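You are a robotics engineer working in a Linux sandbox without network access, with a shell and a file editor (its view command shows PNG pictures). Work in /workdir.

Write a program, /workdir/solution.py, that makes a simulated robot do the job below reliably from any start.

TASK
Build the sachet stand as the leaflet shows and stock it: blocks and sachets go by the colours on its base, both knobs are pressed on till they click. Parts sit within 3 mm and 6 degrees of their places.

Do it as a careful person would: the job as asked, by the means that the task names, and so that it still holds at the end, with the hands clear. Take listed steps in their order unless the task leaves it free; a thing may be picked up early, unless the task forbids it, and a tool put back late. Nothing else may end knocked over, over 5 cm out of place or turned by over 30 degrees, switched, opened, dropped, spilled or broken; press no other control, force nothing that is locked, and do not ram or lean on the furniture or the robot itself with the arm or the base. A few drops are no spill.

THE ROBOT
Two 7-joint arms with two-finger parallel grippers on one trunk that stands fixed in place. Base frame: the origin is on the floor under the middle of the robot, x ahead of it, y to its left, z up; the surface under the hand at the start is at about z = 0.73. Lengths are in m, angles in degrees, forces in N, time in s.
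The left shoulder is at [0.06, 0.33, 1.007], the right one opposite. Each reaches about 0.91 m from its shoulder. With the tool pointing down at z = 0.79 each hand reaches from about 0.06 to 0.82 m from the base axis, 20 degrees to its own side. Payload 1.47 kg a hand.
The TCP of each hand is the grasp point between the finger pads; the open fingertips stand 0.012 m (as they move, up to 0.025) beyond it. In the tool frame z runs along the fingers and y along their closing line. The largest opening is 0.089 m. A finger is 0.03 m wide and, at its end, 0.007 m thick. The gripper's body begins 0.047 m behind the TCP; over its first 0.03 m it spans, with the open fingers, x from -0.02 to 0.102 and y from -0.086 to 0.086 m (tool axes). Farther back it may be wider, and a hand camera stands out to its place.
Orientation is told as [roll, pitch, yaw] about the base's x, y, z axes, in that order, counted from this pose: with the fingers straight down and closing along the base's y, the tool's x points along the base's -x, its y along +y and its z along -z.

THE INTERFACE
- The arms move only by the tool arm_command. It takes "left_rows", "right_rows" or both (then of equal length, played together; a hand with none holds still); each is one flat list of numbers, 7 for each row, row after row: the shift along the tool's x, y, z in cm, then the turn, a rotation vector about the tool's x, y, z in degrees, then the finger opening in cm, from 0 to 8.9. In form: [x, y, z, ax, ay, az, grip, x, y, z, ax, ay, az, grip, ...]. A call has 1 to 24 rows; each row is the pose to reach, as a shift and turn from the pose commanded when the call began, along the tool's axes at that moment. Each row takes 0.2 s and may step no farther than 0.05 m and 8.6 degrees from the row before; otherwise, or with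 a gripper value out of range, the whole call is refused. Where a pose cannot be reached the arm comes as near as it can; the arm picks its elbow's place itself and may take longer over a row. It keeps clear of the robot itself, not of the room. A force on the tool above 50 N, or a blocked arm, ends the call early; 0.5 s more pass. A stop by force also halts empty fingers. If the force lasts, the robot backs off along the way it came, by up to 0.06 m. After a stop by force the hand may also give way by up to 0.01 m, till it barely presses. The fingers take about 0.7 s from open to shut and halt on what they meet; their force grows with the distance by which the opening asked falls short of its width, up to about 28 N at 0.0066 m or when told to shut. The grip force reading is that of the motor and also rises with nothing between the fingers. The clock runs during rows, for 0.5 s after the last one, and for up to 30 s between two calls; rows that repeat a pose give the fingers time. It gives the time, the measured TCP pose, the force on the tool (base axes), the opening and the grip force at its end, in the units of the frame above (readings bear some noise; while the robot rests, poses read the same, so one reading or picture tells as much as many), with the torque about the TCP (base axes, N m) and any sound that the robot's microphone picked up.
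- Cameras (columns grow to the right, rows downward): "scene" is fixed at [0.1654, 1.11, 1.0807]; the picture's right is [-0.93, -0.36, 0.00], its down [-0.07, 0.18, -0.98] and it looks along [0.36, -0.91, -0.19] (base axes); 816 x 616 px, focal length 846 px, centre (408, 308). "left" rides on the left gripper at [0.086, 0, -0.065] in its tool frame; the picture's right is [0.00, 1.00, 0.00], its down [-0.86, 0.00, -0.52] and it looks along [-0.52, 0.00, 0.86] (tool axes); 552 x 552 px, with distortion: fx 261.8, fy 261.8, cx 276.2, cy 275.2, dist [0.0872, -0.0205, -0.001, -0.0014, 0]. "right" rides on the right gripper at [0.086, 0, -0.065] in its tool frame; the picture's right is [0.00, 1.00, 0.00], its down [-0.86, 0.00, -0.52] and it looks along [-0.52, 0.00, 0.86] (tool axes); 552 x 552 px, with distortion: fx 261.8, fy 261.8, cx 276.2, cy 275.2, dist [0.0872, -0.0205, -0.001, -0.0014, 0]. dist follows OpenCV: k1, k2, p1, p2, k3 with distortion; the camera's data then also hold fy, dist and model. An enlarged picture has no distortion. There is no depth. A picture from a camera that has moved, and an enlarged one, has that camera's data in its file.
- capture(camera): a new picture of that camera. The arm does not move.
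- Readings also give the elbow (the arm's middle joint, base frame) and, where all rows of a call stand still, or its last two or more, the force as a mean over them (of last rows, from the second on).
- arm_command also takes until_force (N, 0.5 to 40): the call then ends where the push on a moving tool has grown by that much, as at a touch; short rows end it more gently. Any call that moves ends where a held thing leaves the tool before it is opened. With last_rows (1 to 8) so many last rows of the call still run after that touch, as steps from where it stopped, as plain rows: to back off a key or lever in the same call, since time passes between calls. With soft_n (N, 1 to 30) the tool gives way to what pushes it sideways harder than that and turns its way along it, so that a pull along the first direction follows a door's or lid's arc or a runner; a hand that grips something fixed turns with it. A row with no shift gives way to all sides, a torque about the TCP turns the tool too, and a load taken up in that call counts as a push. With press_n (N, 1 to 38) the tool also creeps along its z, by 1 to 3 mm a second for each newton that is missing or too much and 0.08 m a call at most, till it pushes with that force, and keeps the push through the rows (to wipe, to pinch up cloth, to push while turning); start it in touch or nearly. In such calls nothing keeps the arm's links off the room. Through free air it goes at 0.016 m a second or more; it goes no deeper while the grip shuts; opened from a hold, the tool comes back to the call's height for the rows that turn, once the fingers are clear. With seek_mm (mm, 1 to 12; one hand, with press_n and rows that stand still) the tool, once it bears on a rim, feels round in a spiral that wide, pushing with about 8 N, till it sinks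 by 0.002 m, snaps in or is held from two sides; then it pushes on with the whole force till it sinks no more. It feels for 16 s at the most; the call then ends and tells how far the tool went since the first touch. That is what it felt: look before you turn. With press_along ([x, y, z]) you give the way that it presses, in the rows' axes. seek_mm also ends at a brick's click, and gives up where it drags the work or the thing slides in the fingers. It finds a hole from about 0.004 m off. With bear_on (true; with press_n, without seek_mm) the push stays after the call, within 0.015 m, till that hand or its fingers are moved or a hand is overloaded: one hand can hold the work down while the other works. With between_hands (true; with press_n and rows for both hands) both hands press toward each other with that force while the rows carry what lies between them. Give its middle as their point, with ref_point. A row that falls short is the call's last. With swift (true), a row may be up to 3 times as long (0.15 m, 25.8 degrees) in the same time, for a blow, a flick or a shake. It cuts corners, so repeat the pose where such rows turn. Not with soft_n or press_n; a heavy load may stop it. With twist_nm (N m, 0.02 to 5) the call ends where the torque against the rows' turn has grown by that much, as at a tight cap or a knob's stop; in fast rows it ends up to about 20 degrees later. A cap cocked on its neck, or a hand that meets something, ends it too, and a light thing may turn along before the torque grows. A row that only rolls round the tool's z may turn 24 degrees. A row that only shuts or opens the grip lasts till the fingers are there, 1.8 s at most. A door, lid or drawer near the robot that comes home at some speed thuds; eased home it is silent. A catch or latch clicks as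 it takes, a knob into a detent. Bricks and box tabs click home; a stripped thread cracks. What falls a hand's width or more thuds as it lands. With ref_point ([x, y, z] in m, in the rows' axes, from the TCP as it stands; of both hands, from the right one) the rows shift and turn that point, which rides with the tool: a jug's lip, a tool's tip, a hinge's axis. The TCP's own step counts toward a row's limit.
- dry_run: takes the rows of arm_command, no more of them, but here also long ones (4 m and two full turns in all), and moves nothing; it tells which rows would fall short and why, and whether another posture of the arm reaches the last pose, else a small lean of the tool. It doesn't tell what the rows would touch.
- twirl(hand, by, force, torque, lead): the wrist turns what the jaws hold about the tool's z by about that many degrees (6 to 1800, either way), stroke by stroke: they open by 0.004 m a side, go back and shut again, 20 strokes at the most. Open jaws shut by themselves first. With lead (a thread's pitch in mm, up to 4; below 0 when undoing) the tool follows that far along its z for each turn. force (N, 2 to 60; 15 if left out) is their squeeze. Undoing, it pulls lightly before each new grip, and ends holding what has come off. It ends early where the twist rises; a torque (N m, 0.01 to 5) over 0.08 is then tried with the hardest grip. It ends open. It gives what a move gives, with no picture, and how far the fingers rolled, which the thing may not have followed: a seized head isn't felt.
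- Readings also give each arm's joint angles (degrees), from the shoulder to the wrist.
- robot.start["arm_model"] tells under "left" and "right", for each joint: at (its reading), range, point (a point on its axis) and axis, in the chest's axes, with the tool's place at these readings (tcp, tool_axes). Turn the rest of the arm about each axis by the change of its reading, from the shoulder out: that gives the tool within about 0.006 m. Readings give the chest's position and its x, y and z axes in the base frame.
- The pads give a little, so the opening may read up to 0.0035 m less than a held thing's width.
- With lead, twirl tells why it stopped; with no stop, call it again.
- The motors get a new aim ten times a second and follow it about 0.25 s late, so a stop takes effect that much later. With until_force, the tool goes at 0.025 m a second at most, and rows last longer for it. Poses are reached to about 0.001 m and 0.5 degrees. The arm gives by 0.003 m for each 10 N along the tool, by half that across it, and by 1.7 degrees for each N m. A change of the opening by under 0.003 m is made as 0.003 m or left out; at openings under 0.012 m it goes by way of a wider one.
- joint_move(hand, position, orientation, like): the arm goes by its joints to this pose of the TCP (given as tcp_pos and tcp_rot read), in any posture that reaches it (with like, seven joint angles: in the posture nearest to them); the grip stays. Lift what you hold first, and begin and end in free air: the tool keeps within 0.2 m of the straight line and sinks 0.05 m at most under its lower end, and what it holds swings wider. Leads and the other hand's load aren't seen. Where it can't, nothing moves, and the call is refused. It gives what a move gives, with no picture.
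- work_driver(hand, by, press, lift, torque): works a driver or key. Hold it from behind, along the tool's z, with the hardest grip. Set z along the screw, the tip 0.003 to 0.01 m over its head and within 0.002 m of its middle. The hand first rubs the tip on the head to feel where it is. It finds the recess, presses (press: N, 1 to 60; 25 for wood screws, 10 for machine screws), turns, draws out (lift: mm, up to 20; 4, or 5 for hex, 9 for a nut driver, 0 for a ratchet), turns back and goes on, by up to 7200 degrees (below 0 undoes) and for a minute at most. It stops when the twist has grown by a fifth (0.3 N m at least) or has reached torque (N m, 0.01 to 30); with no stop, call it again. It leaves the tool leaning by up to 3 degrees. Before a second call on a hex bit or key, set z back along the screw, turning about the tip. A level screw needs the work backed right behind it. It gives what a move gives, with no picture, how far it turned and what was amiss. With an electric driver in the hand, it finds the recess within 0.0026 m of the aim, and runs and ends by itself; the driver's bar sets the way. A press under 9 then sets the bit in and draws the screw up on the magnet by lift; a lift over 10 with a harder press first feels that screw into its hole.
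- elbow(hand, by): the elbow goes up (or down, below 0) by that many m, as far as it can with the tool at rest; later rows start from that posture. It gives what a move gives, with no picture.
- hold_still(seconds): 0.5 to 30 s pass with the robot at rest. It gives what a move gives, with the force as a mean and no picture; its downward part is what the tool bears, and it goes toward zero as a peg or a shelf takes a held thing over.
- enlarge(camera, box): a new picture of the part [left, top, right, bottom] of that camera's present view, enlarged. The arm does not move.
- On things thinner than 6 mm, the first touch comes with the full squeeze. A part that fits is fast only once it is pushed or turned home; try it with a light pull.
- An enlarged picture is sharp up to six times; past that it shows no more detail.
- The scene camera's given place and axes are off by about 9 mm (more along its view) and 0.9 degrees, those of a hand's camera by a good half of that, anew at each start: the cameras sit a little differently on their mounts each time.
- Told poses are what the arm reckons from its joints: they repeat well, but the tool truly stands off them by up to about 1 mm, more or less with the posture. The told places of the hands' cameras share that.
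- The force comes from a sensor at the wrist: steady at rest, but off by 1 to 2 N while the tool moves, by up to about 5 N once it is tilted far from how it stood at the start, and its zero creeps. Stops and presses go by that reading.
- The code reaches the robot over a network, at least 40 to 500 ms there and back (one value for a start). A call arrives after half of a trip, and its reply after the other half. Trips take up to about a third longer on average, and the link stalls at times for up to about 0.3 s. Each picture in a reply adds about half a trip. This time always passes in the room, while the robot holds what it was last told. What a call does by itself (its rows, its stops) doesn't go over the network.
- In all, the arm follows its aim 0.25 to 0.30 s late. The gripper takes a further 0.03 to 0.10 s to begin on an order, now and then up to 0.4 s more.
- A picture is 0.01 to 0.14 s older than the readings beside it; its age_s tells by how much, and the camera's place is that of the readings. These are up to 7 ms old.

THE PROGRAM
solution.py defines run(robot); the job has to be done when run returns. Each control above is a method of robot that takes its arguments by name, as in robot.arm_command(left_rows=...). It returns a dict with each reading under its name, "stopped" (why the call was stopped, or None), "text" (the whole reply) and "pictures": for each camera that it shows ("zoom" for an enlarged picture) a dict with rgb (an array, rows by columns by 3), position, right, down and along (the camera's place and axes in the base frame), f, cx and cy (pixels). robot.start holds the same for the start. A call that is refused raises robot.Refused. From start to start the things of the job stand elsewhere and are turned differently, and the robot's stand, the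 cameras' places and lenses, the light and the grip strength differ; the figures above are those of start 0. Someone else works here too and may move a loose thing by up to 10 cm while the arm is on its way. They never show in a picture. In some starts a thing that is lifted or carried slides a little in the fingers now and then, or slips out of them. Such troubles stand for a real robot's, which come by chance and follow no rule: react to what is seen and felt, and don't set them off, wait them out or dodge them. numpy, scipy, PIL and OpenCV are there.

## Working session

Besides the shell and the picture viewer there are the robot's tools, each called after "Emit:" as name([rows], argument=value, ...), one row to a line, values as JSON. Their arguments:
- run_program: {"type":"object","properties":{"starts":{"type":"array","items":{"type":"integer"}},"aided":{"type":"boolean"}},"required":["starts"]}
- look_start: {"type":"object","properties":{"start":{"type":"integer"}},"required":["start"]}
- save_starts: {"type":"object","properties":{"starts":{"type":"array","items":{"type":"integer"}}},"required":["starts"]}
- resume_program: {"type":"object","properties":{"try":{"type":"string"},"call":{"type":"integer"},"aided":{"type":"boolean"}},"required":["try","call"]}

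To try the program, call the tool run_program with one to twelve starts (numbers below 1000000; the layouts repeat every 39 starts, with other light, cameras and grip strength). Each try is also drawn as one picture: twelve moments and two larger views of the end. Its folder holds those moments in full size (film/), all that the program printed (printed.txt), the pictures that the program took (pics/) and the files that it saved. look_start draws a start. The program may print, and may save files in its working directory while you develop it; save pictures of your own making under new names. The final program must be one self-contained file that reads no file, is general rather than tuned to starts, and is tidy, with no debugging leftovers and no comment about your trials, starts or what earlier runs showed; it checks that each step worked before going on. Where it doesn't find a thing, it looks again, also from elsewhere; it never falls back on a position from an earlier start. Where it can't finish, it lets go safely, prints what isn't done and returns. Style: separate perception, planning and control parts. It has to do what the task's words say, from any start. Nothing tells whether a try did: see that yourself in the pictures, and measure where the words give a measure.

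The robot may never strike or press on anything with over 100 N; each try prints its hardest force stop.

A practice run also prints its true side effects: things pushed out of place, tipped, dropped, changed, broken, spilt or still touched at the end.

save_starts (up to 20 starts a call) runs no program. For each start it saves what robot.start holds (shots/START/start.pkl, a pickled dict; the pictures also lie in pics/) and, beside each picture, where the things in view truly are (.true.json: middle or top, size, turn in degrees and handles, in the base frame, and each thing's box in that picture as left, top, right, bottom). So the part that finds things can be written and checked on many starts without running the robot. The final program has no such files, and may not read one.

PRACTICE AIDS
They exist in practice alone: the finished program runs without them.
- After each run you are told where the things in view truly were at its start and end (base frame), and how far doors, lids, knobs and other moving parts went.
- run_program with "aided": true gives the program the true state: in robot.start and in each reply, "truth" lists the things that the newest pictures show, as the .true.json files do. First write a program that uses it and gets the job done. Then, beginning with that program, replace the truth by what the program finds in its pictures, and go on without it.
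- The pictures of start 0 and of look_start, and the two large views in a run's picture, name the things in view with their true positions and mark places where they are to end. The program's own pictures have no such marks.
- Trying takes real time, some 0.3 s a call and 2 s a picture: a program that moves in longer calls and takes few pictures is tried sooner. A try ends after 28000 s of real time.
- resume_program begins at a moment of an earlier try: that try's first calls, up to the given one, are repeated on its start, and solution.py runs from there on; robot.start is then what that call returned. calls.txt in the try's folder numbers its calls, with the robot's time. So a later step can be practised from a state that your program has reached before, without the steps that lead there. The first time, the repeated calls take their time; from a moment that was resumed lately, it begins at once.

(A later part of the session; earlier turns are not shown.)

View /workdir/tmp/m.png

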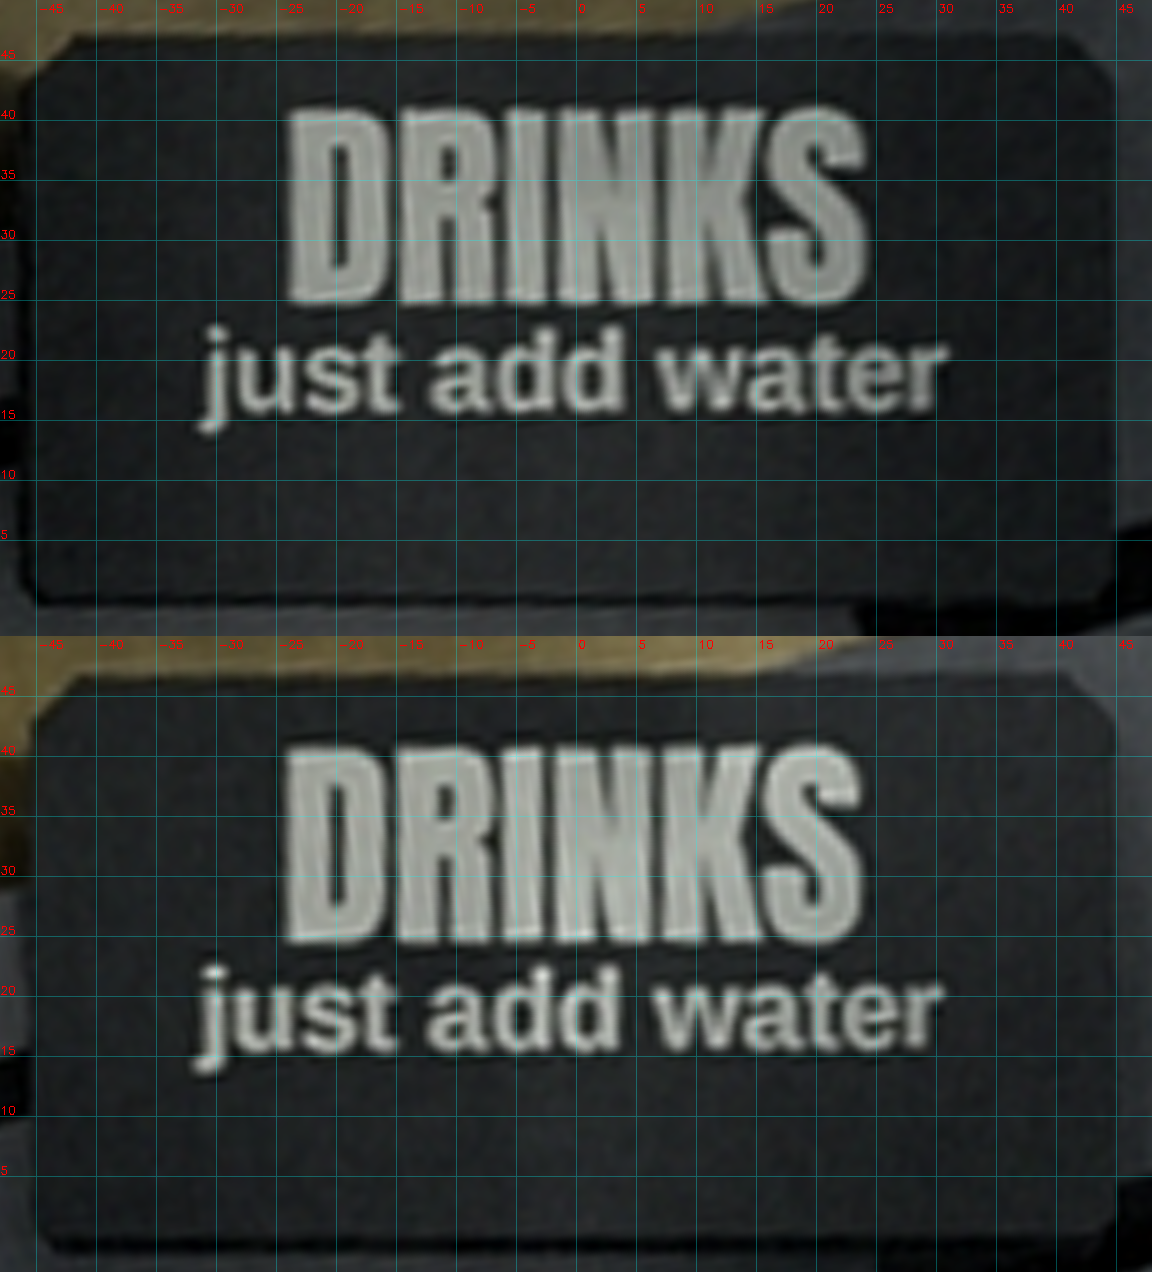

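```bash
cd /workdir && wc -l src/* && cat dev/mk.sh && cat tmp/opt.py && cat src/00_head* src/10_geometry* src/20_kit*
```

```text
    12 src/00_head.py
   184 src/10_geometry.py
   144 src/20_kit.py
   273 src/30_edges.py
   148 src/40_finding.py
   175 src/42_search.py
   235 src/45_scene.py
   114 src/50_kinematics.py
   116 src/55_planning.py
   267 src/56_grasps.py
   109 src/58_leaflet.py
   189 src/70_control.py
   142 src/80_crew.py
   157 src/85_handling.py
   160 src/90_task.py
  2425 total
#!/bin/bash
# mk.sh [extra files]: assemble solution.py
cd /workdir
python3 - "$@" <<'P'
import glob,sys
fs=sorted(glob.glob('src/*.py'))+sys.argv[1:]
open('solution.py','w').write('\n\n\n'.join(open(f).read().strip('\n') for f in fs)+'\n')
P
class _D:
    def __contains__(s, k):
        u = np.random.default_rng(1000 * k + int(abs(BUILDER.scene.base.T[1, 3]) * 1000) % 997).random()
        return u < (0 if k < 3 else 0.15 if k < 9 else 0.6)
DROPS = _D()
"""Build the sachet stand as its leaflet shows, and stock it."""

import contextlib
import functools
import heapq
import itertools

import cv2
import numpy as np
from scipy import fft, ndimage
from scipy.spatial import ConvexHull
from scipy.spatial.transform import Rotation
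# ----------------------------------------------------------------------------
# Geometry.  Lengths are in millimetres, angles in degrees, poses are 4x4.
# ----------------------------------------------------------------------------

UP = np.array([0.0, 0.0, 1.0])


def pose(xyz=(0, 0, 0), yaw=0.0, pitch=0.0, roll=0.0):
    T = np.eye(4)
    T[:3, :3] = Rotation.from_euler("xyz", [roll, pitch, yaw], degrees=True).as_matrix()
    T[:3, 3] = xyz
    return T


def shift(x=0.0, y=0.0, z=0.0):
    T = np.eye(4)
    T[:3, 3] = x, y, z
    return T


def twist(v):
    """The pose made of a shift v[:3] and a rotation vector v[3:]."""
    T = shift(*v[:3])
    T[:3, :3] = cv2.Rodrigues(np.radians(np.asarray(v[3:], float)))[0]
    return T


def untwist(T):
    return np.r_[T[:3, 3], Rotation.from_matrix(T[:3, :3]).as_rotvec(degrees=True)]


def inv(T):
    out = np.eye(4)
    out[:3, :3] = T[:3, :3].T
    out[:3, 3] = -T[:3, :3].T @ T[:3, 3]
    return out


def apply(T, points):
    return np.asarray(points, float) @ T[:3, :3].T + T[:3, 3]


def gap(A, B):
    """Distance and angle between two poses."""
    v = untwist(inv(A) @ B)
    return np.linalg.norm(v[:3]), np.linalg.norm(v[3:])


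def blend(A, B, s):
    return A @ twist(s * untwist(inv(A) @ B))


def raised(T, height):
    return shift(z=height) @ T


def heading(T):
    return np.degrees(np.arctan2(T[1, 0], T[0, 0]))


def lean(T):
    return np.degrees(np.arccos(np.clip(T[2, 2], -1, 1)))


def upright(T, pivot):
    """The pose without its lean, turned about the point that high on the part."""
    return pose(apply(T, pivot * UP), heading(T)) @ shift(z=-pivot)


def wrap(angle, period=360.0):
    return (angle + period / 2) % period - period / 2


def unit(v):
    v = np.asarray(v, float)
    return v / np.maximum(np.linalg.norm(v, axis=-1, keepdims=True), 1e-12)


def box(x0, x1, y0, y1, z0, z1):
    return np.array(list(itertools.product((x0, x1), (y0, y1), (z0, z1))), float)


def loop(corners):
    corners = np.asarray(corners, float)
    return list(zip(corners, np.roll(corners, -1, axis=0)))


def rectangle(x, y, half_x, half_y, z):
    return np.array([(x + a * half_x, y + b * half_y, z) for a, b in ((1, 1), (-1, 1), (-1, -1), (1, -1))])


def circle(x, y, radius, z, n=20):
    a = np.arange(n) * 2 * np.pi / n
    return np.c_[x + radius * np.cos(a), y + radius * np.sin(a), np.full(n, z)]


def frustum_edges(top, bottom):
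    return loop(top) + loop(bottom) + list(zip(top, bottom))


def sample(edges, step):
    """Evenly spaced points on the edges, and the edges' directions there."""
    points, tangents = [np.zeros((0, 3))], [np.zeros((0, 3))]
    for a, b in edges:
        n = max(1, int(round(np.linalg.norm(b - a) / step)))
        points.append(a + (np.arange(n)[:, None] + 0.5) / n * (b - a))
        tangents.append(np.tile(unit(b - a), (n, 1)))
    return np.vstack(points), np.vstack(tangents)


def creases(hull):
    for k, (corners, beside) in enumerate(zip(hull.simplices, hull.neighbors)):
        for j in range(3):
            if beside[j] > k and hull.equations[k, :3] @ hull.equations[beside[j], :3] < 0.9999:
                yield hull.points[corners[j - 1]], hull.points[corners[j - 2]]


class Shape:
    """A rigid part: convex solids, which hide and collide, and edges, which show in pictures."""

    def __init__(self, solids, edges=(), step=3.0):
        hulls = [ConvexHull(np.asarray(s, float)) for s in solids]
        faces = [np.unique(h.equations.round(6), axis=0) for h in hulls]
        most = max(len(f) for f in faces)
        self.planes = np.array([f[np.arange(most) % len(f)] for f in faces])
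        self.corners = np.vstack([h.points[h.vertices] for h in hulls])
        self.low, self.high = self.corners.min(0), self.corners.max(0)
        self.middle, self.radius = (self.low + self.high) / 2, np.linalg.norm(self.high - self.low) / 2
        self.wire = np.vstack([self.corners, sample([e for h in hulls for e in creases(h)], 5.0)[0]])
        self.points, self.tangents = sample(edges, step)

    def outline(self, eye):
        """Edge points and their directions as seen from eye (all in the part's frame)."""
        return self.points, self.tangents

    def heights(self, points):
        return (points @ self.planes[..., :3].reshape(-1, 3).T).reshape(-1, *self.planes.shape[:2]) + self.planes[..., 3]

    def distance(self, points):
        """How far points lie outside the part (at least); negative inside."""
        return self.heights(points).max(2).min(1)

    def near(self, points, limit):
        return ((points > self.low - limit) & (points < self.high + limit)).all(1)

    def distances(self, points, limit):
        """These distances, up to limit."""
        out, near = np.full(len(points), limit), self.near(points, limit)
        out[near] = np.minimum(self.distance(points[near]), limit)
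        return out

    def nearest(self, points, limit):
        """The least of these distances, or limit if that is less."""
        near = self.near(points, limit)
        return min(limit, self.distance(points[near]).min()) if near.any() else limit

    def hides(self, points, eye, margin):
        """Which points the part, grown by margin, hides from eye."""
        off_line = np.linalg.norm(np.cross(unit(points - eye), self.middle - eye), axis=1)
        hidden = off_line < self.radius + 2 * abs(margin)
        a = self.heights(points[hidden]) - margin
        slope = self.heights(eye[None]) - margin - a
        t = -a / np.where(np.abs(slope) < 1e-9, 1e-9, slope)
        enter = np.where(slope <= -1e-9, t, 0.0).max(2).clip(0, None)
        leave = np.where(slope > -1e-9, t, 1.0).min(2).clip(None, 1)
        hidden[hidden] = (leave > enter).any(1)
        return hidden


class Turned(Shape):
    """A cylinder with a bevelled top; where its sides show depends on the eye."""

    def __init__(self, radius, shoulder, crown, height):
        rings = [(radius, 0), (radius, shoulder), (crown, height)]
        super().__init__([np.vstack([circle(0, 0, r, z, 24) for r, z in rings])],
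                         loop(circle(0, 0, radius, 0, 48)) + loop(circle(0, 0, crown, height, 48)))
        self.girth, self.levels = radius, np.linspace(1, shoulder - 1, 12)

    def outline(self, eye):
        towards = np.arctan2(eye[1], eye[0])
        aside = np.arccos(self.girth / max(np.hypot(*eye[:2]), self.girth))
        sides = [(self.girth * np.cos(a), self.girth * np.sin(a), z)
                 for a in (towards - aside, towards + aside) for z in self.levels]
        return np.vstack([self.points, sides]), np.vstack([self.tangents, np.tile(UP, (len(sides), 1))])
# ----------------------------------------------------------------------------
# The kit and the gripper.  Each part's frame lies in the middle of its foot, x along it, z up.
# ----------------------------------------------------------------------------

TABLE = 730.0
FULLY_OPEN = 88.8
BEVEL = 0.13
CAMERA = pose((86, 0, -65), yaw=90, roll=-31.13)

# Logarithms of red and of blue against green, and of the brightness against the table's.
TINTS = {"red": (0.95, -0.03, -0.5), "green": (-0.62, -0.57, -0.3), "blue": (-0.35, 0.53, -0.4),
         "walnut": (0.22, -0.18, -0.75), "oak": (0.13, -0.28, -0.1), "grey": (-0.04, 0.05, -0.7),
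         "black": (-0.02, 0.04, -1.2), "paper": (-0.02, 0.0, 0.0)}
COLOURS = ("red", "green", "blue")


def slab(half_x, half_y, height, openings=(), step=3.0):
    """A cuboid with rectangular openings (x, y, half_x, half_y) in its top."""
    x, y = half_x - BEVEL, half_y - BEVEL
    edges = frustum_edges(rectangle(0, 0, x, y, height), rectangle(0, 0, x, y, 3 * BEVEL))
    edges += [edge for opening in openings for edge in loop(rectangle(*opening, height))]
    return Shape([box(-half_x, half_x, -half_y, half_y, 0, height)], edges, step)


def plate(thickness, half_outline, pieces, step=2.5):
    """A symmetric upright plate, from the right half of its outline and convex pieces that fill it."""
    def face(corners, side):
        return np.array([(x, side * thickness / 2, z) for x, z in corners], float)

    outline = mirrored(half_outline)
    return Shape([np.vstack([face(p, 1), face(p, -1)]) for p in pieces],
                 frustum_edges(face(outline, 1), face(outline, -1)), step)


def mirrored(half):
    return [*half, *((-x, z) for x, z in half[::-1])]


def both_sides(piece):
    return [piece, [(-x, z) for x, z in piece]]


def sachet_shape():
    def sheet(half_x, y, z0, z1):
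        return np.array([(half_x, y, z0), (half_x, y, z1), (-half_x, y, z1), (-half_x, y, z0)])

    rim = sheet(32.5, 0, 0, 82)
    seals = [edge for y in (-0.6, 0.6) for edge in loop(sheet(29.7, y, 3.7, 77.1))]
    return Shape([np.vstack([rim, box(-16, 16, -3.2, 3.2, 20, 58), box(-5, 5, -4.4, 4.4, 35, 45)])], loop(rim) + seals, 2.0)


def board_shape():
    half = [(28.4, 0), (30, 2.5), (30, 10), (55, 10), (55, 58.5), (53.5, 60), (47, 60), (45.5, 57),
            (45.5, 30), (38.5, 30), (38.5, 57), (18, 135), (7, 135), (7, 159.5), (5.3, 162)]
    return plate(6, half, [mirrored([*half[:2], (30, 20)]), mirrored([(55, 10), (55, 30)]),
                           mirrored([(38.5, 10), *half[10:12]]), mirrored([(7, 100), *half[13:]]),
                           *both_sides([*half[3:8], (45.5, 10)])])


def rail_shape():
    half = [(99.8, 0), (101.5, 2.5), (101.5, 20), (108.5, 20), (108.5, 2.5), (110.2, 0), (125, 0), (125, 36), (121, 40)]
    return plate(6, half, [mirrored([*half[:2], (101.5, 40)]), mirrored([(125, 20), *half[7:]]),
                           *both_sides([*half[4:8], (108.5, 36)])])


def sign_shape():
    half = [(43.5, 0), (45, 3), (45, 43), (41, 47)]
    return plate(4, half, [mirrored(half)], 2.0)


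class Kind:
    """A sort of part.

    grips:  for each line that the fingers may close along: its direction, the part's width on it,
            how far aside and how deep they may bite, and where it is centred if not in the part's middle
    entry:  how far above its seat the part first meets the stand
    feel:   how widely to feel for the opening there, along and across, if the part bears on the rim
    slack:  how far it can shift and turn once it is seated
    marks:  points of its surface that are lighter than their images in the part turned upside down
    """

    def __init__(self, name, shape, tint=None, grips=(), entry=0.0, feel=(1, 1), turns=(0, 180),
                 slack=(0.5, 0.5, 0.1, 0.1, 0.1, 0.6), marks=()):
        self.name, self.shape, self.tint, self.grips = name, shape, tint, grips
        self.entry, self.feel, self.turns, self.slack = entry, np.array(feel), turns, slack
        self.marks, self.stands = np.array(marks, float).reshape(-1, 3), shape.high[1] > 10


POCKETS = (-66, 0, 66)
POCKET_FLOOR = 11.0
ALONG, ACROSS = (1.0, 0.0, 0.0), (0.0, 1.0, 0.0)

BASE = Kind("base", slab(125, 56, 16, [(x, 0, 26.75, 37.75) for x in POCKETS]
                         + [(x, 0, 3.4, 30.4) for x in (-105, 105)]), "walnut")
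PLATE_RACK = Kind("rack of boards", slab(132.3, 72, 15, step=4), "grey")
SACHET_RACK = Kind("rack of sachets", slab(102.2, 37, 30, [(34 * (k - 2.5), 0, 7.4, 34) for k in range(6)]), "grey")
BLOCK = Kind("block", slab(37, 26, 36, [(0, y, 34, 7.4) for y in (-13.5, 13.5)], 2.0), None,
             [(ACROSS, 52, (0, 10, 20, 34), (14, 20, 26)), (ALONG, 74, (0, 10, 22), (14, 20, 26)),
              (UP, 36, (0, 20, 34), (14, 26))], 5)
SACHET = Kind("sachet", sachet_shape(), None,
              [(ACROSS, 6.4, (0, 12, 24), (23, 28)), (ALONG, 65, (0, 12, 24), (3.5, 7, 12)),
               (UP, 82, (0, 16), (3.5, 7, 12))], 32, (1.5, 0),
              marks=list(itertools.product((-21, -18, 18, 21), (-4.5, 4.5), (47, 50, 53))))
BOARD = Kind("end board", board_shape(), "oak",
             [(ACROSS, 6, (0, 12, 24, 36), (30, 40, 52)), (ALONG, 14, (0, 5, 10), (3.5, 5, 9, 14)),
              (ALONG, 60, (15,), (3.5, 5, 9)), (UP, 50, (51, 58), (3.5, 5, 9), 35)], 10, (0.3, 1),
             slack=(0.3, 0.3, 0.1, 0.6, 0.1, 0.4))
RAIL = Kind("side rail", rail_shape(), "oak",
            [(ACROSS, 6, (0, 33), (9, 14)), (ACROSS, 6, range(72, 128, 4), (16, 24, 32)),
             (UP, 40, (0, 25, 50, 80), (3.5, 5, 9, 14))], 50)
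BAR = Kind("top bar", slab(125, 15, 12, [(0, 0, 45.5, 2.45), (-105, 0, 3.55, 7.7), (105, 0, 3.55, 7.7)], 2.0), "oak",
           [(ACROSS, 30, (0, 16, 32, 64), (10.5, 8.5)), (UP, 12, (0, 32, 64), (14, 22))], 27, (1, 0.5),
           slack=(0.7, 0.6, 0.3, 0.5, 0.1, 0.3))
KNOB = Kind("knob", Turned(13, 17, 11, 21), "walnut",
            [((np.cos(a), np.sin(a), 0.0), 26, (0, 4, 8, 11, 16), (8, 11, 14, 17)) for a in np.radians(range(0, 180, 30))],
            15, (1.5, 1.5), range(0, 360, 30))
SIGN = Kind("sign", sign_shape(), "black",
            [(ACROSS, 4, (0, 12, 24, 36), (18, 26)), (UP, 47, (0, 14, 28), (3, 7, 12))], 8, (0.3, 1),
            marks=list(itertools.product(range(-22, 23, 2), (-2.5, 2.5), (35, 38))))

PLATE_SLOTS = [(SIGN, shift(0, -57, 5)), (BOARD, shift(-68, -19, 5)), (BOARD, shift(68, -19, 5)),
               (RAIL, shift(0, 19, 5)), (RAIL, shift(0, 57, 5))]
SACHET_SLOTS = [pose((34 * (k - 2.5), 0, 4), 90) for k in range(6)]


def fingertip(opening):
    """How far the fingertips stand beyond the TCP."""
    return np.sqrt(55 ** 2 - (opening / 2 - 8) ** 2) - 30


@functools.lru_cache(maxsize=None)
def gripper_shape(opening, pads=True, camera=True):
    h, t = opening / 2, fingertip(opening)
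    elbow_y, elbow_z = np.interp(opening, (0, 50, 89), (53, 72, 86)), np.interp(opening, (0, 50, 89), (-42, -54, -70))
    link = [(h + 3, t - 46), (h + 14, t - 37), (h + 18, t - 43), (elbow_y, elbow_z + 4), (50, -85), (30, -50)]
    solids = [box(-32, 32, -52, 52, -130, -44), box(-48, 48, -50, 50, -290, -130), box(-62, -30, -20, 20, -122, -78)]
    for side in (1, -1):
        solids.append(np.array([(x, side * y, z) for y, z in link for x in (-13, 13)]))
        solids.append(box(-8.5, 8.5, side * (h + 7), side * (h + 13), t - 40, t - 10))
        if pads:
            solids.append(box(-15.3, 15.3, side * h, side * (h + 7), t - 45, t))
    if camera:
        solids.append(np.vstack([box(68, 106, -17, 17, -92, -47), box(30, 35, -8, 8, -130, -115)]))
    return Shape(solids)
```

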